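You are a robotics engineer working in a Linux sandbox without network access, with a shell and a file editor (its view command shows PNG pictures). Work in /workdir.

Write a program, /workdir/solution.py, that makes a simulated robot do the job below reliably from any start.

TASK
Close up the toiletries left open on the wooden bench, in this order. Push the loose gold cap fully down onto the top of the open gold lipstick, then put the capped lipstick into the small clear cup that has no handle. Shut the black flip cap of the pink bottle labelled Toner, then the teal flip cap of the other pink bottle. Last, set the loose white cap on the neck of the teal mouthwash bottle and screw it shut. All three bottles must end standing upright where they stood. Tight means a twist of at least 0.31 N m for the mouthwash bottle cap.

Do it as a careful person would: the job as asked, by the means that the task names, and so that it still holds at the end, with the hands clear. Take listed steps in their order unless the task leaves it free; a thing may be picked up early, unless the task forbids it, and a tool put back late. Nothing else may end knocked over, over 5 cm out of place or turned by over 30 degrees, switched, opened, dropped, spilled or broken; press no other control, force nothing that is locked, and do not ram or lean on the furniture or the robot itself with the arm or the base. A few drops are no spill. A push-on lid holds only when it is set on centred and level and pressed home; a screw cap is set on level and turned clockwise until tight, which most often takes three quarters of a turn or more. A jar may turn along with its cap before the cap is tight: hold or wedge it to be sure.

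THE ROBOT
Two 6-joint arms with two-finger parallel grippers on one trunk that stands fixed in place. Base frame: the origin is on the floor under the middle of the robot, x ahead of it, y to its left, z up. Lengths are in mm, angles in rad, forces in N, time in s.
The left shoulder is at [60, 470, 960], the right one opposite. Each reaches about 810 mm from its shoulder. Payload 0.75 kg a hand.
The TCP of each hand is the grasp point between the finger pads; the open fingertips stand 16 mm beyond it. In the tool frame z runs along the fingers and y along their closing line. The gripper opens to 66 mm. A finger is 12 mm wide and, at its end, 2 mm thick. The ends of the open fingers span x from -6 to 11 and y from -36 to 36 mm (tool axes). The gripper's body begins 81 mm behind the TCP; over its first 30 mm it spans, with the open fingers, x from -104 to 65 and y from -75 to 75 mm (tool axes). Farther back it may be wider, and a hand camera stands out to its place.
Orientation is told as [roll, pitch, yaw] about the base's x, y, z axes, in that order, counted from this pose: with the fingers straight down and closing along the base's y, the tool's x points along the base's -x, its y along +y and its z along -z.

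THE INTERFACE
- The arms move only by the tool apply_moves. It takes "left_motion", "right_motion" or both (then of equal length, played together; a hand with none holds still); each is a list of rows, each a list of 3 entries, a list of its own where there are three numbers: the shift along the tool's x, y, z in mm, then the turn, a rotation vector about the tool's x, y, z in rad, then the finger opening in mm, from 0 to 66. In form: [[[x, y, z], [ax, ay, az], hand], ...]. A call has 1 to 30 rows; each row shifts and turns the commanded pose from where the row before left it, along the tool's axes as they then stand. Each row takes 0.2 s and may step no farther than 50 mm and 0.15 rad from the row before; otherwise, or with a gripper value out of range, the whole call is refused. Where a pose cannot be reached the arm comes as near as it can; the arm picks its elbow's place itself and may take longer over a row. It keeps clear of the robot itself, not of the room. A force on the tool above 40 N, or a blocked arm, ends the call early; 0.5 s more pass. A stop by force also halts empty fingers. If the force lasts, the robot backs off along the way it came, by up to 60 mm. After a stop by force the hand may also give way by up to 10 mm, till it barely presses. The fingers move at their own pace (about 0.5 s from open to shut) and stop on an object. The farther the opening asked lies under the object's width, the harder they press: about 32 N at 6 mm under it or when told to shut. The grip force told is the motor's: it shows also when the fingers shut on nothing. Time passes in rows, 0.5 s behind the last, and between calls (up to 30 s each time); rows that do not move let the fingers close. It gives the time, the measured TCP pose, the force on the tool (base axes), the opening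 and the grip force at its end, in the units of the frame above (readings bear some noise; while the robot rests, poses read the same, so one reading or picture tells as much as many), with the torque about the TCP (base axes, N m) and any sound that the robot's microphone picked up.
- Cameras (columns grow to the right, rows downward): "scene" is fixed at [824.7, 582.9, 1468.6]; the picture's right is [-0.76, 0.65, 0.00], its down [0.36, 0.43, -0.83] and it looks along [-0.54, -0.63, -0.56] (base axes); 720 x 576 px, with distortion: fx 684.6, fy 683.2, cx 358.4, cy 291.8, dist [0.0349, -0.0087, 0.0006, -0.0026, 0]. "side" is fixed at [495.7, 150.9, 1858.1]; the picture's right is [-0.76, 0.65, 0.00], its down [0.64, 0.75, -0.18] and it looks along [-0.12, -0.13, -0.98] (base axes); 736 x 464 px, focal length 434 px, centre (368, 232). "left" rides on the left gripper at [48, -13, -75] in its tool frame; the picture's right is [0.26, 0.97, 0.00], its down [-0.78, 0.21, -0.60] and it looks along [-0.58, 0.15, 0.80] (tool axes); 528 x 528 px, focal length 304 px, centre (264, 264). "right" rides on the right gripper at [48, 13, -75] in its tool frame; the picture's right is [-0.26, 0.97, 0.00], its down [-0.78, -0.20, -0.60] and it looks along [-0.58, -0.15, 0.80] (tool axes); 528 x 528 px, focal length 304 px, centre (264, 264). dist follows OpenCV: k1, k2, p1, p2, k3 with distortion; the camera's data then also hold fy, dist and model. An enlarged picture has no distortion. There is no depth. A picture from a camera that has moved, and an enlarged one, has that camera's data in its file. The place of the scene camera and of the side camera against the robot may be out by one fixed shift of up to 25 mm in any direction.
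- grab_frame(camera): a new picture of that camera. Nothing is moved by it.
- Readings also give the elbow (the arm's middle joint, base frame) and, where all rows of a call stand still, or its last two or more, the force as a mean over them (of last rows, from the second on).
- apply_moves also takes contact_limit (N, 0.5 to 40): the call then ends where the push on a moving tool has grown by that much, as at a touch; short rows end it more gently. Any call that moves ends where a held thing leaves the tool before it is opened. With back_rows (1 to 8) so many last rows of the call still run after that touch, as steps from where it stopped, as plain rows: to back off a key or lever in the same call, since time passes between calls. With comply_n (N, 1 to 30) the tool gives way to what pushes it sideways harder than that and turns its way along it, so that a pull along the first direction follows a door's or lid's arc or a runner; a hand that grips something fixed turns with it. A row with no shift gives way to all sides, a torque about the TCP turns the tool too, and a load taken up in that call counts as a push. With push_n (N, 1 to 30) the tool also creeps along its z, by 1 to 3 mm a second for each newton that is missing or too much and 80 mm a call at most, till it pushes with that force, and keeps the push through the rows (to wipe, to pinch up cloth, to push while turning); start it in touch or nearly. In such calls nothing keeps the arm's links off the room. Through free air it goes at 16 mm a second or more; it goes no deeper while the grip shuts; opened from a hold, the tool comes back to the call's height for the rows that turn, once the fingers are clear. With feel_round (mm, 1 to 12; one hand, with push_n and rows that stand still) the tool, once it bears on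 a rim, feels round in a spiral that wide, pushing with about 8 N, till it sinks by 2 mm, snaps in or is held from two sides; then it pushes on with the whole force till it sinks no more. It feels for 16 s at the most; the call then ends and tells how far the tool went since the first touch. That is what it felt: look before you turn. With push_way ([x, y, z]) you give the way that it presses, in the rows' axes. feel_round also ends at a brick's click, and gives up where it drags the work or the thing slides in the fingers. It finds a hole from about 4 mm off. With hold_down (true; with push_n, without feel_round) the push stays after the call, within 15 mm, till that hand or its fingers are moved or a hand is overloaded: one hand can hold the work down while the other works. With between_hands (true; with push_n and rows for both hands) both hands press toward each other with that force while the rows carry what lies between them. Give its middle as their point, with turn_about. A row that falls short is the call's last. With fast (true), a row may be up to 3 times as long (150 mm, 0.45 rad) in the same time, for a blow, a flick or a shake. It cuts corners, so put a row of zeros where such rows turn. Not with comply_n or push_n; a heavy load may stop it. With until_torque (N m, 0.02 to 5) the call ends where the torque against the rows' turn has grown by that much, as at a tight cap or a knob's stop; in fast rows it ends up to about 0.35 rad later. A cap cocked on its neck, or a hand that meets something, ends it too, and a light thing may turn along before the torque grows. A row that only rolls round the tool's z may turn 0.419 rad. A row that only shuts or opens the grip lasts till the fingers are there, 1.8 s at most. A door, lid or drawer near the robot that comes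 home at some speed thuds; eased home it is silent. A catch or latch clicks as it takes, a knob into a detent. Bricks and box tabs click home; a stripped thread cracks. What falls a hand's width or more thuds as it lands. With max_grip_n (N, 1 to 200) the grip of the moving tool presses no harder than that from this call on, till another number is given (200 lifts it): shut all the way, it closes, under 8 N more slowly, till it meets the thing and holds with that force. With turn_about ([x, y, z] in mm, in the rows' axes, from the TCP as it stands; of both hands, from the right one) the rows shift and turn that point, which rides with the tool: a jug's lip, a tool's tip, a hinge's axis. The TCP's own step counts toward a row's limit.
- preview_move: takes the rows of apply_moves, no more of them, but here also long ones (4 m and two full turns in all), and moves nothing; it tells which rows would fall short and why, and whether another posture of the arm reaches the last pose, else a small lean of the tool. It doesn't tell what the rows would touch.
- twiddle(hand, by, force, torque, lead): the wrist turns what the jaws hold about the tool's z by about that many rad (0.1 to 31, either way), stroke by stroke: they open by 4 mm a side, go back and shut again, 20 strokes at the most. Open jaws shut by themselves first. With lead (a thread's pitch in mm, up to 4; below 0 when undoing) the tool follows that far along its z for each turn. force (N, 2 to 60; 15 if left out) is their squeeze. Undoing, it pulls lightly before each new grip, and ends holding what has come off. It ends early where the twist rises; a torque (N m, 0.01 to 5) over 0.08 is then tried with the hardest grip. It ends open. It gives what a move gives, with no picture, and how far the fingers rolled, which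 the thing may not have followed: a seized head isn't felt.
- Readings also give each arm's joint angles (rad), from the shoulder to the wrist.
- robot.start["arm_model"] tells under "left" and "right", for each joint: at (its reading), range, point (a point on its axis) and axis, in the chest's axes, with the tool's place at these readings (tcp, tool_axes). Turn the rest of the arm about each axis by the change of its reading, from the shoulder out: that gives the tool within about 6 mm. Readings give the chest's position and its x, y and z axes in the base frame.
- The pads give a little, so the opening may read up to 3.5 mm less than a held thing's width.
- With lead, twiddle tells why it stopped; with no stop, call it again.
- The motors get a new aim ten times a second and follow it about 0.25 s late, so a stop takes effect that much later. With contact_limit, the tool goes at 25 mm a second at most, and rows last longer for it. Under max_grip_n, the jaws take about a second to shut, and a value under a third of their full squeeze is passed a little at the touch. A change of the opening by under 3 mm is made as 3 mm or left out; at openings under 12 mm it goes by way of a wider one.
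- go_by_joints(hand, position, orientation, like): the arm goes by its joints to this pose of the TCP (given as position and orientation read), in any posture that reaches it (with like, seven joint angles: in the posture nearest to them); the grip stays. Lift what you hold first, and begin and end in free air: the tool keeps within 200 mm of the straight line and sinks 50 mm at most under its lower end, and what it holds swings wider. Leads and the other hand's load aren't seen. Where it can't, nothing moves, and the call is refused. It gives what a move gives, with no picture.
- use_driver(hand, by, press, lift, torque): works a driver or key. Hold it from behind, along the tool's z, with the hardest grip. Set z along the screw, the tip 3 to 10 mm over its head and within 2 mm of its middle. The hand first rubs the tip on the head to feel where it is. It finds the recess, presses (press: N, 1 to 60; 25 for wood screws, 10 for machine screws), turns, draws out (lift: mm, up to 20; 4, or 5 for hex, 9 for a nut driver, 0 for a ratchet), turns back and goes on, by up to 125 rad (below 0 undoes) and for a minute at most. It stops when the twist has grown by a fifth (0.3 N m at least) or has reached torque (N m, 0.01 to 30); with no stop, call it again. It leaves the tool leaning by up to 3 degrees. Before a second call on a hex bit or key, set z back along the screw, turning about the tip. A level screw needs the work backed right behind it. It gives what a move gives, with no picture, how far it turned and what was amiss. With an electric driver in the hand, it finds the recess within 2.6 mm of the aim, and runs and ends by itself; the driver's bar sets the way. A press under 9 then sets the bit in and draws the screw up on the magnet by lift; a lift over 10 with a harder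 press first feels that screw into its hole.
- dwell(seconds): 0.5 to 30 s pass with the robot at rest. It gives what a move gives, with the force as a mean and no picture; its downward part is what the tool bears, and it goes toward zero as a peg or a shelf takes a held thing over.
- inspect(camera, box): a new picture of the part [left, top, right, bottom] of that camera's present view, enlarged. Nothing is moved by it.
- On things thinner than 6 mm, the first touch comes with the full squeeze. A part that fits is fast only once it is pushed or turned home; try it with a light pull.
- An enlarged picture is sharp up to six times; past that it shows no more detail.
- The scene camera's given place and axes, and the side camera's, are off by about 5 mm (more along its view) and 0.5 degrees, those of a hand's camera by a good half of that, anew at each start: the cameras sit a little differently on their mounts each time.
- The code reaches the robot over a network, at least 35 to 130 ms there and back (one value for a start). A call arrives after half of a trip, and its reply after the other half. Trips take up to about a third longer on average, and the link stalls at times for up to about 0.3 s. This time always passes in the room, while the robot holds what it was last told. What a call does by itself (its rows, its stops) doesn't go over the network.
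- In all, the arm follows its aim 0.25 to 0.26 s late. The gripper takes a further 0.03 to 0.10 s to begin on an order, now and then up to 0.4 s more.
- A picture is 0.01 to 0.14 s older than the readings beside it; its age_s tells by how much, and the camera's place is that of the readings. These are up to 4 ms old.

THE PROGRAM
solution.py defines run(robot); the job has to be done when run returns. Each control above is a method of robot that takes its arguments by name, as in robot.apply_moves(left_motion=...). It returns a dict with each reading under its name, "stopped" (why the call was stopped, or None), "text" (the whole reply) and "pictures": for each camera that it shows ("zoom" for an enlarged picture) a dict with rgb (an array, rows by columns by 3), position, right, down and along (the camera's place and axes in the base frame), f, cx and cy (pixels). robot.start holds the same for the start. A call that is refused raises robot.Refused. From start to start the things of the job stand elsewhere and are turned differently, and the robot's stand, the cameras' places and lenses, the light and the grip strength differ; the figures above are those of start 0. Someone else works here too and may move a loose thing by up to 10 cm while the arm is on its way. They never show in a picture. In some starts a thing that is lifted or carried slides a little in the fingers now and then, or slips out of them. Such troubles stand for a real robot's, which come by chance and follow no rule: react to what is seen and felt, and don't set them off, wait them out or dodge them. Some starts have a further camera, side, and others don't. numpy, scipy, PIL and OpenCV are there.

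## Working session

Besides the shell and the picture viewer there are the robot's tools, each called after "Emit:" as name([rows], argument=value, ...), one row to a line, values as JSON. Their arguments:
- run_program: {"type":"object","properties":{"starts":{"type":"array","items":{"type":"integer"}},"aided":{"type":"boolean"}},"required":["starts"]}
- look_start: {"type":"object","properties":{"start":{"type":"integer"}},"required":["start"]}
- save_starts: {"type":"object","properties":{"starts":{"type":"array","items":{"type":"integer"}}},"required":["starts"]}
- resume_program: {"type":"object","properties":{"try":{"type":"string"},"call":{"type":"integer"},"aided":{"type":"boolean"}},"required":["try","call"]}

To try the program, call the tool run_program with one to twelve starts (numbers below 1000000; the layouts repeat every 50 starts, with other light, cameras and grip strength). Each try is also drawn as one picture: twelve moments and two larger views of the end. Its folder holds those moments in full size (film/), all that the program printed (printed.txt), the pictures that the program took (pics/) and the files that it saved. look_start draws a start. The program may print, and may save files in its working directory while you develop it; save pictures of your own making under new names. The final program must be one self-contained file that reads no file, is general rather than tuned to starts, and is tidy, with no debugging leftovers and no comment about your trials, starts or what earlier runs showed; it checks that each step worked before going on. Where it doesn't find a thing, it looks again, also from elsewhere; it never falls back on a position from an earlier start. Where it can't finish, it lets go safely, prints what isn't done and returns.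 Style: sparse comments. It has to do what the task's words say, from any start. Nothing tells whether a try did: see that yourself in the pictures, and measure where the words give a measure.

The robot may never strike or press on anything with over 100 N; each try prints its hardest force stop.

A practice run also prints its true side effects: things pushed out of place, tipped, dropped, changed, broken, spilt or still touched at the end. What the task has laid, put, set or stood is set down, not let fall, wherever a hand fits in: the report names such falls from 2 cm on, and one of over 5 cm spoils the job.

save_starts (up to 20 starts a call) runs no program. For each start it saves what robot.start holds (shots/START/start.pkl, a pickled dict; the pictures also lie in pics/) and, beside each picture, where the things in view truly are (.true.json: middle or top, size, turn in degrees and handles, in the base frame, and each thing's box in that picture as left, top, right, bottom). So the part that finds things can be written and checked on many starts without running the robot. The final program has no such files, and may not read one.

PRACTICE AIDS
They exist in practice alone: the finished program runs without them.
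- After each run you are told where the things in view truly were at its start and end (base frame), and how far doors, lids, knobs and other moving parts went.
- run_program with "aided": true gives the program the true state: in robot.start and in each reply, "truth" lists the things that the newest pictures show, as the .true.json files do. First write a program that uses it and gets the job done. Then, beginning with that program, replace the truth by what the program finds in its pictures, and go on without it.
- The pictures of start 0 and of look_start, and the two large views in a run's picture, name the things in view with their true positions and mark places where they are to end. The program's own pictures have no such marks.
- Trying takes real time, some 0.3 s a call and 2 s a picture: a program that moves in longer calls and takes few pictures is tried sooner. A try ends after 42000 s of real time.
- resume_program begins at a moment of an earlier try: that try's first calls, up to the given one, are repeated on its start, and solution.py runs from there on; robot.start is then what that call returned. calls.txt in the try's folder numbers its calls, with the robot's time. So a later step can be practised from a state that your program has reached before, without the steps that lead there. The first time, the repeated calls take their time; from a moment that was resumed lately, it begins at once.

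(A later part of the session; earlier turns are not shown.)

View /tmp/m.png

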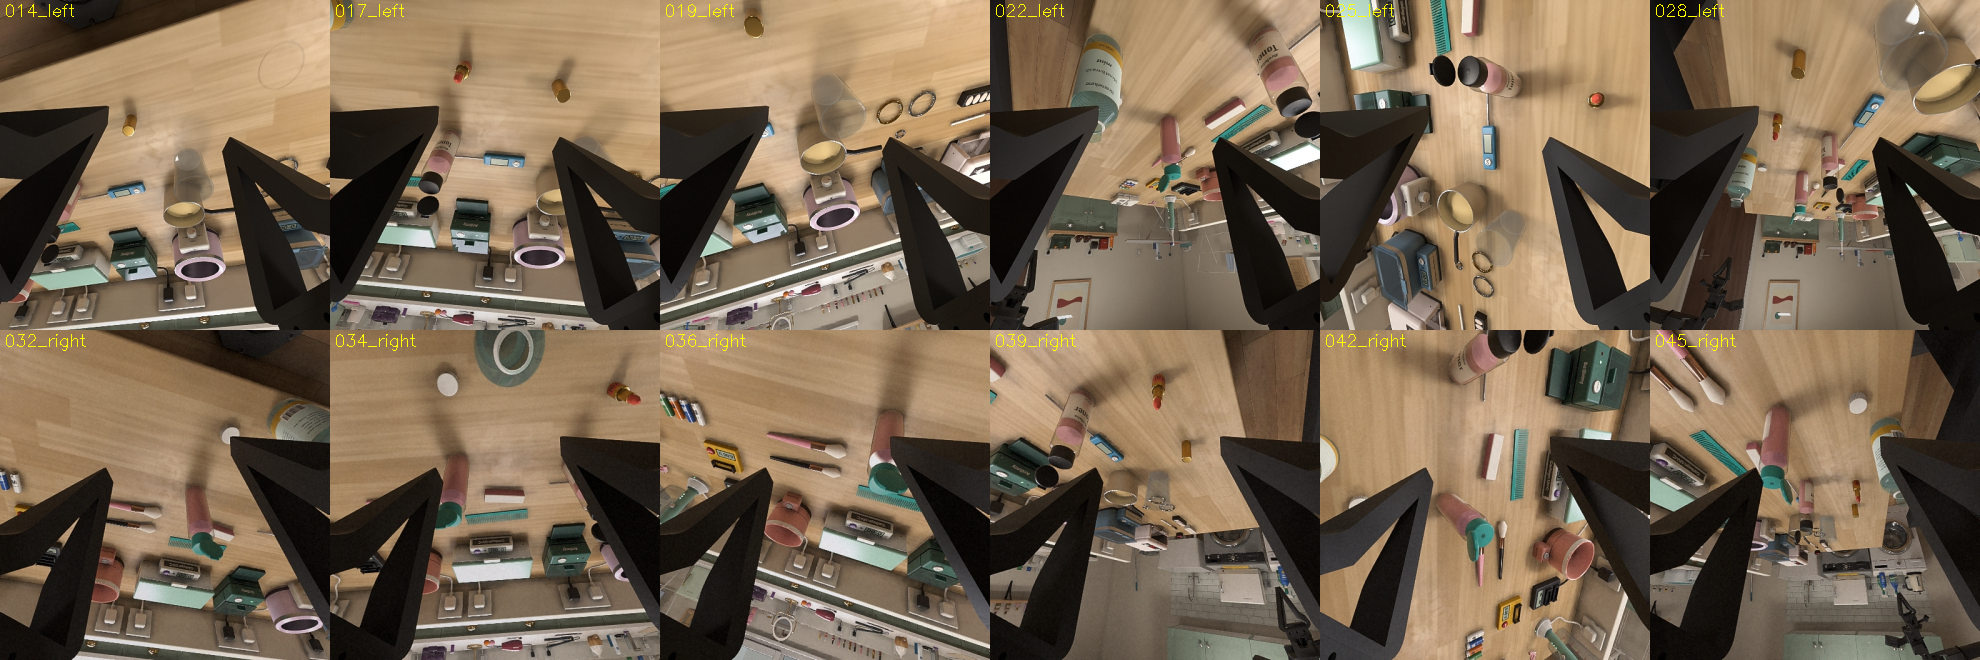

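```bash
cd /workdir; ls; ls dev dev/parts; wc -l dev/parts/*; cat dev/parts/a_base.py
```

```text
dev
pics
runs
shots
solution.py
start0
dev:
__pycache__
an1.py
an2.py
an3.py
an4.py
build.sh
exp1.py
exp2.py
exp3.py
exp4.py
exp5.py
exp6.py
exp7.py
exp8.py
exp9.py
fing.py
fitm.py
go.sh
grain.py
hview.py
hview2.py
kin.py
last.sh
lib0.py
mont.py
ortho.py
parts
poses_004_start0.pkl
poses_004_start5.pkl
rec.py
sol.py
summ.py
summ2.py
tile.py

dev/parts:
a_base.py
c_arm.py
d_cell.py
  448 dev/parts/a_base.py
  227 dev/parts/c_arm.py
   56 dev/parts/d_cell.py
  731 total
"""Close up the toiletries: cap the lipstick and put it in the cup, shut two flip caps, screw on the mouthwash cap.

Lengths are in mm, angles in rad. "World" is the base frame as calibrated from the bench's wood grain.
"""
import cv2
import numpy as np
from scipy.spatial.distance import cdist
from scipy.spatial.transform import Rotation

UP = np.array([0.0, 0.0, 1.0])
SIDES = ("left", "right")
DEG = np.pi / 180


class Trouble(Exception):
    """A step that did not work."""


# ---------------------------------------------------------------- geometry

def unit(v):
    return v / np.maximum(np.linalg.norm(v, axis=-1, keepdims=True), 1e-9)


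def norm(v):
    return float(np.linalg.norm(v))


def rot(vector):
    return cv2.Rodrigues(np.asarray(vector, float))[0]


def rotvec(R):
    return Rotation.from_matrix(R).as_rotvec()


def rot_y(a):
    c, s = np.cos(a), np.sin(a)
    return np.array([[c, 0, s], [0, 1, 0], [-s, 0, c]])


def rot_z(a):
    c, s = np.cos(a), np.sin(a)
    return np.array([[c, -s, 0], [s, c, 0], [0, 0, 1]])


def flat(angle):
    return np.array([np.cos(angle), np.sin(angle), 0.0])


def bearing(v):
    return float(np.arctan2(v[1], v[0]))


def angle_between(a, b):
    return float(np.arccos(np.clip(unit(a) @ unit(b), -1, 1)))


def turn_onto(a, b):
    return rot(unit(np.cross(a, b)) * angle_between(a, b))


def attitude(heading, lean, roll=0.0):
    """Tool axes with the fingers leaning from straight down toward the heading."""
    return rot_z(heading) @ rot_y(np.pi - lean) @ rot_z(roll)


def jacobian(f, x, steps):
    base = f(x)
    return base, np.stack([(f(x + d) - base) / s for d, s in zip(np.diag(steps), steps)], -1)


def grid(*axes):
    return np.stack(np.meshgrid(*axes, indexing="ij"), -1).reshape(-1, len(axes))


# ---------------------------------------------------------------- the arm's build

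UPPER_ARM, CRANK, FOREARM, HAND = np.hypot(60, 300), np.arctan2(60, 300), 300.0, 199.7
JOINT_LOW = np.array([-2.0, -1.0, 0.52, -2.8, -1.7, -2.8])
JOINT_HIGH = np.array([2.0, 1.15, 2.8, 2.8, 2.12, 2.8])
OPEN = 66.0
PINCH = np.array([3.0, 0.0, 11.0])
CAMERA_AT = {"left": np.array([48.25, -12.72, -74.72]), "right": np.array([48.24, 12.72, -75.52])}
CAMERA_AXES = {side: Rotation.from_matrix(np.array([[0.256 * s, 0.9667, 0], [-0.7758, 0.2055 * s, -0.5966],
                                                    [-0.5767, 0.1527 * s, 0.8025]]).T).as_matrix()
               for side, s in zip(SIDES, (1, -1))}


def forward(q):
    """TCP, tool axes, elbow and wrist, from the shoulder."""
    waist = rot_z(q[0])
    elbow = waist @ rot_y(q[1] + CRANK)[:, 2] * UPPER_ARM
    R = waist @ rot_y(q[1] + q[2])
    wrist = elbow + R[:, 2] * FOREARM
    R = R @ rot_z(q[3]) @ rot_y(q[4]) @ rot_z(q[5])
    return wrist + R[:, 2] * HAND, R, elbow, wrist


def inverse(p, R, near):
    wrist = p - R[:, 2] * HAND
    d = norm(wrist)
    if not 100 < d < UPPER_ARM + FOREARM - 0.1:
        return None
    pitch = (np.arctan2(norm(wrist[:2]), wrist[2]) - CRANK
             - np.arccos((UPPER_ARM ** 2 + d * d - FOREARM ** 2) / (2 * UPPER_ARM * d)))
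    bend = CRANK + np.arccos((d * d - UPPER_ARM ** 2 - FOREARM ** 2) / (2 * UPPER_ARM * FOREARM))
    M = (rot_z(bearing(wrist)) @ rot_y(pitch + bend)).T @ R
    both = [np.array([bearing(wrist), pitch, bend, np.arctan2(s * M[1, 2], s * M[0, 2]),
                      s * np.arccos(np.clip(M[2, 2], -1, 1)), np.arctan2(s * M[2, 1], -s * M[2, 0])]) for s in (1, -1)]
    return min(both, key=lambda q: abs(q[3] - near[3]))


def loft(*sections, spacing=9.0):
    """Points on a solid given by rectangular sections (z, x0, x1, y0, y1)."""
    points = []
    for a, b in zip(sections, sections[1:]):
        for z, x0, x1, y0, y1 in np.linspace(a, b, int(abs(a[0] - b[0]) / spacing) + 2):
            xs, ys = (np.linspace(u, v, int((v - u) / spacing) + 2) for u, v in ((x0, x1), (y0, y1)))
            points += [grid(xs, [y0, y1], [z]), grid([x0, x1], ys, [z])]
    return np.unique(np.vstack(points).round(1), axis=0)


FINGER = loft((16, -2, 9, 0, 2.5), (-20, -14, 17, 3, 17), (-36, -21, 21, 5, 25), (-52, -27, 28, 6, 27),
              (-71, -19, 19, 7, 27), spacing=7)
PALM = np.vstack([loft((-71, -19, 19, -76, 76), (-100, -20, 31, -76, 76), spacing=13),
                  loft((-84, -40, -20, -16, 16), (-133, -62, 14, -16, 16), spacing=13),
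                  loft((-92, -104, -95, -24, 24), (-114, -115, -60, -24, 24), (-137, -78, -68, -24, 24), spacing=13),
                  loft((-66, 40, 65, -27, 27), (-92, 30, 65, -27, 27), spacing=13),
                  loft((-140, -24, 24, -29, 29), (-220, -28, 28, -29, 29), spacing=18)])


def fingers(opening):
    one = FINGER + [0, opening / 2, 0]
    return np.vstack([one, one * [1, -1, 1]])


def finger_edges(opening):
    """Points on the fingers' outline as the hand camera sees it, their tangents and the side that is dark."""
    points, tangents, dark = [], [], []
    for s in (1, -1):
        for a, b, count, sign in (((8.3, 2.3, 15.3), (15.5, 16.7, -19.2), 10, 1),
                                  ((-1.3, -0.1, 15.3), (-13.4, 3.2, -19.2), 10, -1),
                                  ((8.3, -0.1, 15.3), (-1.3, -0.1, 15.3), 4, -1)):
            a, b = ((np.array(v) + [0, opening / 2, 0]) * [1, s, 1] for v in (a, b))
            points.append(a + np.linspace(0.15, 0.85, count)[:, None] * (b - a))
            tangents += [unit(b - a)] * count
            dark += [sign * s] * count
    return np.vstack(points), np.array(tangents), np.array(dark)


# ---------------------------------------------------------------- pictures

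def blur(image, sigma):
    return cv2.GaussianBlur(np.asarray(image, np.float32), (0, 0), sigma)


def sample(image, uv, interpolation=cv2.INTER_LINEAR):
    """Image values at the pixel positions uv, an array of rows by columns by 2."""
    return cv2.remap(image, np.asarray(uv, np.float32), None, interpolation, borderMode=cv2.BORDER_REPLICATE)


def told_pose(picture):
    axes = np.array([picture["right"], picture["down"], picture["along"]], float).T
    return np.array(picture["position"], float), Rotation.from_matrix(axes).as_matrix()


class View:
    """A picture with the pose of its camera."""

    def __init__(self, picture, p, R, camera=None):
        self.picture, self.rgb, self.p, self.R, self.camera = picture, picture["rgb"], p, R, camera
        self.f = picture["f"]
        self.K = np.array([[self.f, 0, picture["cx"] - 0.5], [0, picture.get("fy", self.f), picture["cy"] - 0.5],
                           [0, 0, 1]])
        self.size = np.array(self.rgb.shape[1::-1])
        self.hidden = np.zeros(self.rgb.shape[:2], np.float32)
        self.tones = None

    def project(self, points):
        d = (points - self.p) @ self.R
        depth = np.maximum(d[..., 2], 1e-3)
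        x, y = d[..., 0] / depth, d[..., 1] / depth
        if self.picture.get("dist") is not None:
            k1, k2, p1, p2, k3 = self.picture["dist"]
            r2 = np.minimum(x * x + y * y, 2.0)
            s = 1 + r2 * (k1 + r2 * (k2 + r2 * k3))
            x, y = x * s + 2 * p1 * x * y + p2 * (r2 + 2 * x * x), y * s + p1 * (r2 + 2 * y * y) + 2 * p2 * x * y
        return np.clip(np.stack([x * self.K[0, 0] + self.K[0, 2], y * self.K[1, 1] + self.K[1, 2]], -1), -2e4, 2e4)

    def within(self, uv, margin=2):
        return ((uv >= margin) & (uv <= self.size - 1 - margin)).all(-1)

    def normals(self, points, tangents):
        uv = self.project(points)
        return uv, unit(self.project(points + 0.1 * tangents) - uv)[:, ::-1] * [1, -1]


def plane_to_rays(p, R, height):
    return R.T @ np.array([[1, 0, -p[0]], [0, 1, -p[1]], [0, 0, height - p[2]]])


def mapped(H, points):
    out = np.c_[points, np.ones(len(points))] @ H.T
    return out[:, :2] / out[:, 2:]


def peaks(strength, offsets):
    """Position and height of each row's highest peak."""
    i = strength[:, 1:-1].argmax(1) + 1
    before, top, after = (strength[np.arange(len(i)), i + k] for k in (-1, 0, 1))
    shift = np.clip(0.5 * (before - after) / np.minimum(before - 2 * top + after, -1e-6), -1, 1)
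    return offsets[i] + shift * (offsets[1] - offsets[0]), top


def fit_mount(side, pictures, opening):
    """The hand camera's pose in the tool frame, from the outline of the fingers."""
    at, axes = CAMERA_AT[side], CAMERA_AXES[side]
    grey = np.mean([picture["rgb"].mean(2) for picture in pictures], 0)
    points, tangents, dark = finger_edges(opening)

    def view(x):
        return View(pictures[0], at + axes @ x[:3], axes @ rot(x[3:]))

    told = view(np.zeros(6))
    outward = told.normals(points, tangents)[1] * dark[:, None]
    shifts = grid(np.arange(-7, 7.1, 0.7), np.arange(-7, 7.1, 0.7), np.arange(-16, 16.1, 2))
    uv = told.project(points - (shifts @ axes.T)[:, None])
    level = np.log(blur(grey, 1.5) + 15)
    contrast = np.clip(sample(level, uv + 2 * outward) - sample(level, uv - 2 * outward), -0.8, 0.8).mean(1)
    x = np.r_[shifts[contrast.argmax()], 0, 0, 0]
    spread = np.array([3, 3, 6, 0.25 * DEG, 0.25 * DEG, 0.25 * DEG])
    for reach in (5, 4, 3, 2, 2):
        offsets = np.arange(-reach, reach + 0.1, 0.5)
        uv, J = jacobian(lambda v: view(v).project(points), x, spread * 1e-3)
        profile = sample(blur(grey, 0.7), uv[:, None] + outward[:, None] * offsets[:, None], cv2.INTER_CUBIC)
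        miss, strength = peaks(np.gradient(profile, axis=1), offsets)
        J = np.einsum("ni,nij->nj", outward, J)
        weight = (strength > 3) * 25 / (1 + (4 * miss / reach) ** 2)
        x = x + np.linalg.solve(J.T * weight @ J + np.diag(spread ** -2), J.T @ (weight * miss) - x / spread ** 2)
    if np.mean((abs(miss) < 0.6) & (strength > 3)) < 0.7:
        raise Trouble(f"the {side} hand's camera does not show its fingers clearly")
    return view(x).p, view(x).R


# ---------------------------------------------------------------- calibration from the wood grain

def wood_mask(rgb):
    level = np.log(blur(rgb, 1) + 1)
    tones = np.dstack([level[..., 0] - level[..., 1], level[..., 1] - level[..., 2], level[..., 1]])
    warm = (tones > [0.04, 0.08, 4.1]).all(2)
    if warm.sum() < 100:
        return warm
    warm &= tones[..., 2] >= np.percentile(tones[warm][:, 2], 70) - 0.4
    like = (abs(tones - np.median(tones[warm], 0)) < [0.1, 0.17, 0.4]).all(2) & (level[..., 1] < np.log(254))
    return cv2.erode(like.astype(np.uint8), np.ones((5, 5), np.uint8)) > 0


def grain(rgb, mask, fine):
    level, weight = np.log(rgb[..., 1:].mean(2, dtype=np.float32) + 5), mask.astype(np.float32)

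    def mean(image, sigma):
        return blur(image * weight, sigma) / (blur(weight, sigma) + 1e-4)

    detail = (mean(level, fine) - mean(level, 4 * fine)) * weight
    return detail / np.sqrt(mean(detail ** 2, 12) + 1e-5)


def warp_basis(uv):
    u, v = uv.T
    one, zero = np.ones(len(u)), np.zeros(len(u))
    return np.stack([np.c_[one, u, v, zero, zero, zero, u * u, u * v], np.c_[zero, zero, zero, one, u, v, u * v, v * v]], 1)


class BenchMap:
    """The scene camera's pictures laid out on the bench, 1 mm a pixel."""
    ORIGIN, SIZE = (220, -620), (600, 1280)

    def __init__(self, zooms, height):
        p, R = told_pose(zooms[0])
        self.to_rays = plane_to_rays(p, R, height) @ [[1, 0, self.ORIGIN[0]], [0, 1, self.ORIGIN[1]], [0, 0, 1]]
        self.rgb = np.zeros(self.SIZE[::-1] + (3,), np.uint8)
        for zoom in zooms:
            tile = self.lay_out(cv2.GaussianBlur(zoom["rgb"], (0, 0), 0.8), View(zoom, p, R).K @ self.to_rays)
            self.rgb = np.maximum(self.rgb, tile)
        self.mask = wood_mask(self.rgb)
        self.grain = {fine: grain(self.rgb, self.mask, fine) for fine in (1, 2)}

    def lay_out(self, rgb, H):
        out = cv2.warpPerspective(rgb, H, self.SIZE, flags=cv2.INTER_LINEAR | cv2.WARP_INVERSE_MAP)
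        out[H[2, 0] * np.arange(self.SIZE[0]) + H[2, 1] * np.arange(self.SIZE[1])[:, None] + H[2, 2] < 20] = 0
        return out

    def search(self, rgb, H):
        """Improve a homography from the map to a picture that may be several centimetres out."""
        laid = self.lay_out(rgb, H)
        mask = wood_mask(laid)
        detail, pairs = grain(laid, mask, 1), []
        for i in range(0, self.SIZE[1] - 72, 24):
            for j in range(0, self.SIZE[0] - 48, 24):
                if mask[i:i + 72, j:j + 48].mean() > 0.6:
                    patch, i0, j0 = detail[i:i + 72, j:j + 48], max(i - 75, 0), max(j - 75, 0)
                    score = cv2.matchTemplate(self.grain[1][i0:i + 147, j0:j + 123], patch, cv2.TM_CCORR)
                    _, best, _, (dj, di) = cv2.minMaxLoc(score)
                    if best > 0.3 * (patch ** 2).sum():
                        pairs.append((j0 + dj + 24, i0 + di + 36, j + 24, i + 36))
        if len(pairs) < 12:
            return H
        squash, pairs = np.diag([1, 0.4, 1]), np.array(pairs) * [1, 0.4, 1, 0.4]
        change = cv2.findHomography(pairs[:, :2], pairs[:, 2:], cv2.RANSAC, 2.0, maxIters=5000)[0]
        return H if change is None else H @ np.linalg.inv(squash) @ change @ squash

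    def match(self, rgb, H, scales):
        """Four map points, their places in the picture and the covariance of that, or None."""
        corners = np.array([[-1, -1], [1, -1], [1, 1], [-1, 1.0]])
        from_corners = np.linalg.inv(warp_basis(corners).reshape(8, 8))
        for fine in scales:
            for _ in range(7):
                laid = self.lay_out(rgb, H)
                mask = wood_mask(laid) & self.mask
                if mask.sum() < 4000:
                    return None
                x, y, w, h = cv2.boundingRect(mask.astype(np.uint8))
                box = np.s_[y:y + h, x:x + w]
                seen, known = grain(laid[box], mask[box], fine), self.grain[fine][box]
                rows, columns = (2 * k for k in np.nonzero(mask[box][::2, ::2]))
                at = np.c_[columns + x, rows + y]
                middle, half = at.mean(0), at.std(0) * 0.8 + 1
                slope = np.stack(np.gradient((seen + known) / 2)[::-1], -1)[rows, columns]
                J = np.einsum("ni,nij->nj", slope, warp_basis((at - middle) / half)) @ from_corners
                miss = (known - seen)[rows, columns]
                agreement = blur(seen * known, 10)[rows, columns]
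                weight = np.clip(agreement - 0.15, 0.02, 1) / (1 + miss ** 2)
                information = J.T * weight @ J
                step = 1.3 * np.linalg.solve(information + np.eye(8), J.T @ (weight * miss)).reshape(4, 2)
                anchors = middle + corners * half
                H = H @ cv2.getPerspectiveTransform(np.float32(anchors), np.float32(anchors + step))
                if abs(step).max() < 0.06:
                    break
        if np.corrcoef(seen[rows, columns], known[rows, columns])[0, 1] < 0.35:
            return None
        return anchors, mapped(H, anchors), np.linalg.inv(information / 12 + np.eye(8) / 25) + 0.01 * np.eye(8)


class Calibration:
    """Where the scene camera, the bench and the hands truly are, as against the readings."""
    # scene camera's shift and turn, bench height; for each arm joint offsets, sag, shoulder shift, camera's turn
    SPREAD = np.r_[[14] * 3, [0.5 * DEG] * 3, 30,
                   np.tile(np.r_[np.r_[1, 1, 1.2, 3, 3, 3, 0.4, 0.4, 0.4] * DEG, [1.5] * 3, [0.2 * DEG] * 3], 2)]
    PLAY = np.r_[np.r_[0.05, 0.08, 0.08, 0.1, 0.1, 0.1] * DEG, [0.35] * 3]
    BENCH_GUESS = 850.0

    def __init__(self, start):
        self.x = np.zeros(len(self.SPREAD))
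        self.scene_told = told_pose(start["pictures"]["scene"])
        self.shoulder = {side: np.array(start["chest position"]) + start["arm_model"][side]["point"][1] for side in SIDES}
        self.mount = {side: (CAMERA_AT[side], CAMERA_AXES[side]) for side in SIDES}
        self.play = {side: np.zeros(9) for side in SIDES}
        self.sightings = []
        self.map = None

    @property
    def bench(self):
        return self.BENCH_GUESS + self.x[6]

    def scene_pose(self, x=None):
        x = self.x if x is None else x
        return self.scene_told[0] + x[:3], rot(x[3:6]) @ self.scene_told[1]

    def errors(self, side, q, x=None, play=None):
        """Joint errors, the shoulder's place and the hand camera's turn."""
        own = (self.x if x is None else x)[7:].reshape(2, -1)[SIDES.index(side)]
        play = self.play[side] if play is None else play
        upper, fore, hand = np.sin([q[1] + CRANK, q[1] + q[2], q[1] + q[2] + q[4] * np.cos(q[3])])
        sag = np.array([0, own[6] * (upper + 0.8 * fore + 0.3 * hand - 1.2), own[7] * (fore + 0.5 * hand - 1), 0,
                        own[8] * hand * np.cos(q[3]), 0])
        return own[:6] + sag + play[:6], self.shoulder[side] + own[9:12] + play[6:], own[12:]

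    def body(self, side, q, x=None, play=None):
        offsets, shoulder, _ = self.errors(side, q, x, play)
        p, R, elbow, wrist = forward(q + offsets)
        return p + shoulder, R, elbow + shoulder, wrist + shoulder

    def joints(self, side, p, R, near):
        """The readings at which the tool truly has this pose, or None."""
        true = inverse(p - self.errors(side, near)[1], R, near)
        if true is None:
            return None
        return true - self.errors(side, true - self.errors(side, true)[0])[0]

    def camera_on_tool(self, side, x=None):
        turn = rot(self.errors(side, np.zeros(6), x)[2])
        return PINCH + turn @ (self.mount[side][0] - PINCH), turn @ self.mount[side][1]

    def camera_pose(self, side, q, x=None, play=None):
        p, R = self.body(side, q, x, play)[:2]
        at, axes = self.camera_on_tool(side, x)
        return p + R @ at, R @ axes

    def misfit(self, sighting, x, play):
        side, q, hand_rays, scene_rays, _ = sighting
        height = self.BENCH_GUESS + x[6]
        hits = [mapped(np.linalg.inv(plane_to_rays(*pose, height)), rays)
                for pose, rays in ((self.camera_pose(side, q, x, play), hand_rays), (self.scene_pose(x), scene_rays))]
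        return (hits[0] - hits[1]).ravel()

    def weigh(self, sighting):
        """A sighting's misfit, its inverse covariance with the joints' play in it, and the play that explains it."""
        miss, J = jacobian(lambda play: self.misfit(sighting, self.x, play), np.zeros(9), self.PLAY * 0.1)
        weight = np.linalg.inv(sighting[4] + J * self.PLAY ** 2 @ J.T)
        return miss, weight, -self.PLAY ** 2 * (J.T @ weight @ miss)

    def solve(self, rounds):
        for _ in range(rounds):
            information, pull = np.diag(self.SPREAD ** -2), -self.x / self.SPREAD ** 2
            for sighting in self.sightings:
                miss, weight, _ = self.weigh(sighting)
                J = jacobian(lambda x: self.misfit(sighting, x, np.zeros(9)), self.x, self.SPREAD * 1e-3)[1]
                weight = weight / np.sqrt(1 + miss @ weight @ miss / 25)
                information, pull = information + J.T @ weight @ J, pull - J.T @ weight @ miss
            self.x = self.x + np.linalg.solve(information, pull)

    def count(self, side):
        return sum(sighting[0] == side for sighting in self.sightings)

    def sight(self, side, q, picture):
        """Take in one picture of a hand camera; tells whether its grain was recognised."""
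        new = self.count(side) < 3
        view = View(picture, *self.camera_pose(side, q))
        H = (view.K @ plane_to_rays(view.p, view.R, self.bench)
             @ np.linalg.inv(plane_to_rays(*self.scene_pose(), self.bench)) @ self.map.to_rays)
        close = view.f / (view.p[2] - self.bench) * 0.4
        rgb = cv2.GaussianBlur(view.rgb, (0, 0), close) if close > 0.5 else view.rgb
        found = self.map.match(rgb, self.map.search(rgb, H) if new else H, (2, 1))
        if found is None:
            return False
        anchors, pixels, covariance = found
        sighting = (side, q, mapped(np.linalg.inv(view.K), pixels), mapped(self.map.to_rays, anchors), covariance)
        before = self.x
        self.sightings.append(sighting)
        self.solve(6 if new else 2)
        miss, weight, play = self.weigh(sighting)
        if miss @ weight @ miss > 120:
            self.x = before
            self.sightings.pop()
            return False
        self.play[side] = play
        return True
```

```bash
cd /workdir; cat dev/parts/c_arm.py; cat dev/parts/d_cell.py; cat dev/build.sh dev/go.sh dev/last.sh dev/rec.py
```

```text
# ---------------------------------------------------------------- moving

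class Arm:
    """One arm, moved in world coordinates with its joints' friction made up for."""
    SLACK = np.array([1.0, 1.0, 1.2, 4.0, 4.0, 5.0]) * 1e-3
    STIFFNESS = np.array([43, 265, 227, 10.6, 37, 10.4])

    def __init__(self, cell, side):
        self.cell, self.side, self.calibration = cell, side, cell.calibration
        self.shoulder = self.calibration.shoulder[side]
        self.grip, self.load = OPEN, np.zeros((0, 3))
        self.drag = np.zeros((2, 6))
        self.read(cell.robot.start)
        self.aim = self.q.copy()

    def read(self, reply):
        key = self.side + "_"
        self.joint_angles = list(reply[key + "joint angles"])
        near = np.array(self.joint_angles)[[0, 1, 3, 4, 5, 6]] * ([-1, 1, 1, -1, 1, -1] if self.side == "left" else 1)
        R = Rotation.from_euler("xyz", reply[key + "orientation"]).as_matrix() * [-1, 1, -1]
        q = inverse(reply[key + "position"] - self.shoulder, R, near)
        self.q = near if q is None or abs(q - near).max() > 0.05 else q
        self.opening = reply[key + "opening"]
        self.force = np.array(reply.get(key + "mean force", reply[key + "contact_force"]))
        self.moment = np.array(reply[key + "moment"])

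    @property
    def pose(self):
        return self.calibration.body(self.side, self.q)[:2]

    def point(self, on_tool):
        p, R = self.pose
        return p + R @ on_tool

    def heading(self, point):
        return bearing(point - self.shoulder)

    def solve(self, p, R, near=None):
        """Joint readings for a pose that is comfortably in reach, or None."""
        q = self.calibration.joints(self.side, p, R, np.zeros(6) if near is None else near)
        return q if q is not None and (q > JOINT_LOW).all() and (q < JOINT_HIGH).all() else None

    def shape(self, q, opening=None, load=None):
        """The arm as points with radii."""
        p, R, elbow, wrist = self.calibration.body(self.side, q)
        hand = np.vstack([fingers(self.grip if opening is None else opening), PALM, self.load if load is None else load])
        links = np.vstack([np.linspace(wrist, elbow, 9)[1:], np.linspace(elbow, self.shoulder, 5)[1:]])
        return np.vstack([p + hand @ R.T, links]), np.r_[np.zeros(len(hand)), 50, 55, 55, 50, [42] * 8]

    def lag(self, q):
        """Reading less aim, for joints that rise and for joints that fall."""
        reach = norm(forward(q)[0][:2])
        return np.array([[-3, 2, -1, -3, -4, -4], [3, 12 + 0.05 * reach, 11, 3, 4, 4]]) * 1e-3 + self.drag

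    def rows(self, aims, pace):
        rows, (p, R) = [], forward(self.aim)[:2]
        for start, end in zip([self.aim] + aims, aims):
            probe = [forward(q)[:2] for q in np.linspace(start, end, 5)]
            need = max(max(norm(b[0] - a[0]), 300 * norm(rotvec(a[1].T @ b[1]))) for a, b in zip(probe, probe[1:]))
            for q in np.linspace(start, end, int(4 * need / pace) + 2)[1:]:
                p_next, R_next = forward(q)[:2]
                rows.append([(R.T @ (p_next - p)).tolist(), rotvec(R.T @ R_next).tolist(), self.grip])
                p, R = p_next, R_next
        return rows

    def still(self, count):
        return [[[0.0] * 3, [0.0] * 3, self.grip]] * count

    def send(self, rows, **options):
        """Play rows; gives the reason where they were stopped."""
        for i in range(0, len(rows), 30):
            reply = self.cell.take(self.cell.robot.apply_moves(**{self.side + "_motion": rows[i:i + 30]}, **options))
            if reply["stopped"]:
                return reply["stopped"]
        return None

    def follow(self, path, pace=38.0, learn=True):
        """Pass through these joint readings."""
        band = self.lag(self.q)
        lag = self.q - self.aim
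        if learn:
            self.drag += np.clip([np.minimum(lag - band[0], 0), np.maximum(lag - band[1], 0)], -0.012, 0.012)
        aims, aim, passed, way, start = [], self.aim, self.q, np.zeros(6), self.q
        for q in path:
            moves = abs(q - passed) > self.SLACK
            turns = moves & (np.sign(q - passed) != way)
            way = np.where(moves, np.sign(q - passed), way)
            if turns.any() and len(path) > 1:
                aim = np.where(turns, passed - np.where(way > 0, *self.lag(passed)), aim)
                aims.append(aim)
            aim = np.where(moves, q - np.where(way > 0, *self.lag(q)), aim)
            aims.append(aim)
            passed = np.where(moves, q, passed)
        stopped = self.send(self.rows(aims, pace) + self.still(1))
        self.aim = aim
        if stopped:
            self.lose_aim()
            raise Trouble(f"the {self.side} arm was stopped: {stopped}")
        if learn:
            moved = (self.q - start) * way > 0.003
            surprise = np.clip(self.q - self.aim - self.lag(self.q), -0.01, 0.01)
            self.drag += 0.5 * surprise * np.array([moved & (way > 0), moved & (way < 0)])

    def anchor(self):
        """In free air, set the commanded pose to a known one where the arm is."""
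        aim = self.q - self.lag(self.q).mean(0)
        p, R = forward(aim)[:2]
        self.cell.take(self.cell.robot.go_by_joints(
            hand=self.side, position=(p + self.shoulder).tolist(), like=self.joint_angles,
            orientation=Rotation.from_matrix(R * [-1, 1, -1]).as_euler("xyz").tolist()))
        self.aim = aim

    def give(self, on_tool, force):
        """How far the aim must lead the joints for this point of the tool to push with this force."""
        def place(q):
            p, R = forward(q)[:2]
            return p + R @ on_tool

        return force @ jacobian(place, self.q, np.full(6, 1e-5))[1] * 1e-3 / self.STIFFNESS

    def shift_aim(self, aim, pace=6.0, rest=2):
        stopped = self.send(self.rows([aim], pace) + self.still(rest))
        self.aim = aim
        return stopped

    def lose_aim(self):
        self.aim = self.q - self.lag(self.q).mean(0)

    def straight(self, p, R, step=12.0, start=None):
        """Joint readings along a straight line to a pose."""
        q = self.q if start is None else start
        p0, R0 = self.calibration.body(self.side, q)[:2]
        turn, path = rotvec(R0.T @ R), []
        for t in np.linspace(0, 1, int(max(norm(p - p0), 200 * norm(turn)) / step) + 2)[1:]:
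            q = self.calibration.joints(self.side, p0 + t * (p - p0), R0 @ rot(t * turn), q)
            if q is None:
                raise Trouble(f"the {self.side} arm cannot reach there")
            path.append(q)
        return path

    def glide(self, p, R, pace=14.0):
        self.follow(self.straight(p, R), pace)

    def settle(self, target, R, on_tool=PINCH, tolerance=0.8, tries=6, rise=1.5):
        """Bring a point of the tool onto the target; gives what is left of the miss."""
        for attempt in range(tries + 1):
            miss = target - self.point(on_tool)
            level = norm(rotvec(self.pose[1].T @ R)) < 0.8 * DEG
            if attempt == tries or (norm(miss[:2]) < tolerance and abs(miss[2]) < rise and level):
                return miss
            q = self.calibration.joints(self.side, target - R @ on_tool, R, self.q)
            if q is None:
                raise Trouble(f"the {self.side} arm cannot reach there")
            # Wrist joints stick over small steps, so the big joints take up what they leave.
            q[3:] = np.where(abs(q - self.q)[3:] < 0.009, self.q[3:], q[3:])

            def place(big):
                p, axes = self.calibration.body(self.side, np.r_[big, q[3:]])[:2]
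                return p + axes @ on_tool

            at, J = jacobian(place, q[:3], np.full(3, 1e-4))
            q[:3] += np.linalg.solve(J, target - at)
            self.follow([q])

    def route(self, goal, margin):
        """A path of joint readings to the goal that keeps clear of everything, or None."""
        ends = self.q, goal
        least = [min(margin, self.cell.clearance(self, q) - 1) for q in ends]

        def free(corners):
            path = [q for a, b in zip(corners, corners[1:]) for q in np.linspace(a, b, int(abs(b - a).max() / 0.04) + 2)[1:]]
            for q in path[::4] + path:
                need = min([margin] + [gap + 60 * abs(q - end).max() for gap, end in zip(least, ends)])
                if (q < JOINT_LOW - 0.2).any() or (q > JOINT_HIGH + 0.06).any() or self.cell.clearance(self, q) < need:
                    return False
            return True

        lifts = [np.array([0, -a, b, 0, -c, 0]) for a, b, c in grid([0.08, 0.16, 0.3, 0.5], [0, 0.12, 0.3], [0, 0.25])]
        plans = [[]] + [[end + lift] for lift in lifts for end in (*ends, (self.q + goal) / 2)]
        plans += [[self.q + a, goal + b] for a in lifts[::2] + lifts[1::6] for b in lifts[::2] + lifts[1::6]]
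        plans += [[self.q + a, np.r_[(self.q + a)[:3], (goal + a)[3:]], goal + a] for a in lifts]
        plans += [[self.q + a, np.r_[(goal + a)[:3], (self.q + a)[3:]], goal + a] for a in lifts]
        plans = [[self.q] + plan + [goal] for plan in plans]
        plans.sort(key=lambda plan: np.linalg.norm(np.diff(plan, axis=0) * [3, 3, 2, 1, 1, 0.5], axis=1).sum())
        return next((plan[1:] for plan in plans if free(plan)), None)

    def travel(self, p, R, pace=38.0, margin=28.0):
        goal = self.solve(p, R)
        if goal is None:
            raise Trouble(f"the {self.side} arm cannot reach there")
        self.travel_to(goal, pace, margin)

    def travel_to(self, goal, pace=38.0, margin=28.0):
        path = self.route(goal, margin) or self.route(goal, margin / 2)
        if path is None:
            raise Trouble(f"the {self.side} arm has no clear way")
        self.calibration.play[self.side] = np.zeros(9)
        self.drag *= 0.5
        last = ([self.q] + path)[-2]
        ease = goal + (last - goal) * min(0.5, 0.03 / max(abs(last - goal).max(), 1e-6))
        self.follow(path[:-1] + [ease, goal], pace, learn=False)

    def set_grip(self, opening, **options):
        self.grip = float(opening)
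        self.send(self.still(2), **options)

    def view(self, picture):
        p, R = told_pose(picture)
        R = R @ CAMERA_AXES[self.side].T
        q = inverse(p - R @ CAMERA_AT[self.side] - self.shoulder, R, self.q)
        if q is not None and abs(q - self.q).max() < 0.05:
            self.q = q
        view = View(picture, *self.calibration.camera_pose(self.side, self.q), self.side)
        p, R = self.pose
        for half in np.split(p + fingers(self.opening) @ R.T, 2):
            ahead = half[(half - view.p) @ view.R[:, 2] > 8]
            cv2.fillConvexPoly(view.hidden, cv2.convexHull(view.project(ahead).astype(np.int32)), 1.0)
        return view

    def look(self):
        """A picture from the hand, its pose checked against the wood grain."""
        picture = self.cell.robot.grab_frame(camera=self.side)["pictures"][self.side]
        self.view(picture)
        self.calibration.sight(self.side, self.q, picture)
        return self.view(picture)


class Cell:
    def __init__(self, robot):
        self.robot = robot
        self.calibration = Calibration(robot.start)
        self.arms = {side: Arm(self, side) for side in SIDES}
        self.posts, self.blanket = np.zeros((0, 4)), 0

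    def take(self, reply):
        for arm in self.arms.values():
            arm.read(reply)
        self.reply = reply
        return reply

    def clearance(self, arm, q, opening=None, load=None, bench=True):
        points, radii = arm.shape(q, opening, load)
        gap = np.maximum(points[:, 2] - radii - self.calibration.bench - self.blanket, 240 - points[:, 0] - radii).min()
        gap = gap if bench else gap + 25
        for x, y, r, top in self.posts:
            out, over = np.hypot(points[:, 0] - x, points[:, 1] - y) - r, points[:, 2] - top - self.calibration.bench
            gap = min(gap, (np.where((out > 0) & (over > 0), np.hypot(out, over), np.maximum(out, over)) - radii).min())
        return gap

    def park(self, arm):
        p = arm.shoulder * [1, 1, 0] + [250, 0, self.calibration.bench + 290]
        arm.travel(p, attitude(0, 0.25))

    def survey(self):
        cal = self.calibration
        self.blanket = 190
        for arm in self.arms.values():
            self.park(arm)
        h, w = self.robot.start["pictures"]["scene"]["rgb"].shape[:2]
        zooms = [self.robot.inspect(camera="scene", box=[i * w // 3, j * h // 3, (i + 1) * w // 3, (j + 1) * h // 3])["pictures"]["zoom"]
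                 for i in range(3) for j in range(3)]
        cal.map = BenchMap(zooms, cal.bench)
        self.survey_views = []
        for arm in self.arms.values():
            s, pictures = np.sign(arm.shoulder[1]), []
            for x, y, z, turn, lean, roll in SURVEY:
                p = np.array([x, s * y, cal.bench + z])
                arm.travel(p, attitude(arm.heading(p) + s * turn, lean, s * roll))
                pictures.append((self.robot.grab_frame(camera=arm.side)["pictures"][arm.side], arm.q))
            cal.mount[arm.side] = fit_mount(arm.side, [picture for picture, _ in pictures], arm.opening)
            self.park(arm)
            parked = arm.q
            for picture, arm.q in pictures:
                arm.view(picture)
                print(cal.sight(arm.side, arm.q, picture), end=" ")
            arm.q = parked
        self.blanket = 0


SURVEY = [(340, 300, 255, 0, 0, 0), (370, 130, 250, 0, 0.1, -0.6), (430, 250, 245, 1.3, 0.3, 1.2), (340, 20, 250, 0, 0.45, 0.3),
          (450, 100, 260, 0, 0.6, -1.9), (420, 330, 250, -1.0, 0.45, 0.2)]
#!/bin/bash
cat /workdir/dev/parts/[a-z]_*.py > /workdir/dev/sol.py
#!/bin/bash
# go.sh module [tape call]
/workdir/dev/build.sh
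cat > /workdir/solution.py <<F
import sys; sys.path.insert(0,'/workdir/dev')
from rec import auto
import $1
def run(robot):
    $1.main(auto(robot,'$2',${3:-0}))
F
#!/bin/bash
cd /workdir/runs; d=$(ls -d 0* 1* 2>/dev/null| tail -1); echo $d; sed 's/foot_top_z=//g; s/lipstick/l/g; s/mouthwash bottle/m/g; s/ bottle//g' $d/printed.txt | cut -c1-${1:-280}
"""dev harness: record replies, replay them, continue live"""
import pickle, cv2, numpy as np, os, traceback, time
class EndOfTape(BaseException): pass
def pack(r):
    r=dict(r)
    r['pictures']={k:dict(v,rgb=cv2.imencode('.png',v['rgb'])[1]) for k,v in r.get('pictures',{}).items()}
    return r
def unpack(r):
    r=dict(r)
    r['pictures']={k:dict(v,rgb=cv2.imdecode(v['rgb'],1)) for k,v in r.get('pictures',{}).items()}
    return r
def load(run):
    out=[]
    with open(f'/workdir/runs/{run}/tape.pkl','rb') as f:
        while True:
            try: out.append(pickle.load(f))
            except EOFError: return out
def key(r): return [r.get(k) for k in ('left_position','right_position','left_joint angles','right_joint angles')]
def auto(robot,tape=None,upto=None):
    """resumed: check the tape against the robot's state"""
    if robot.start.get('time_s',0)==0: return Rec(robot)
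    T=load(tape); last=[r for _,_,r in T[:upto+1] if 'left_position' in r][-1]
    if 'left_position' in robot.start:
        d=max(abs(np.array(a)-b).max() for a,b in zip(key(last),key(robot.start)))
        assert d<1.5,('tape does not match',d)
    return Rec(robot,tape,upto)
class Rec:
    def __init__(s,robot=None,tape=None,upto=None,strict=True):
        s.robot=robot; s.n=0; s.tape=load(tape) if tape else None; s.upto=(len(s.tape)-1 if upto is None else upto) if tape else 0
        s.start=unpack(s.tape[0][2]) if tape else robot.start; s.truth={}; s.strict=strict; s.t=0
        s.Refused=robot.Refused if robot else type('Refused',(Exception,),{})
        s.f=open('tape.pkl','wb') if robot else None
        s.note('start',{},s.start)
    def note(s,name,kw,r):
        for t in r.get('truth',[]) or []: s.truth[t['name']]=t
        s.t=r.get('time_s',s.t)
        if s.f: pickle.dump((name,kw,pack(r)),s.f); s.f.flush()
    def __getattr__(s,name):
        def call(**kw):
            s.n+=1
            if s.n<=s.upto:
                nm,_,r=s.tape[s.n]
                if nm!=name: print('tape mismatch at',s.n,nm,name); raise EndOfTape()
                r=unpack(r)
            elif s.robot is None: raise EndOfTape()
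            else: r=getattr(s.robot,name)(**kw)
            s.note(name,kw,r)
            if r.get('stopped'): print(f'   [{s.n}] stopped:',r['stopped'])
            return r
        return call
```

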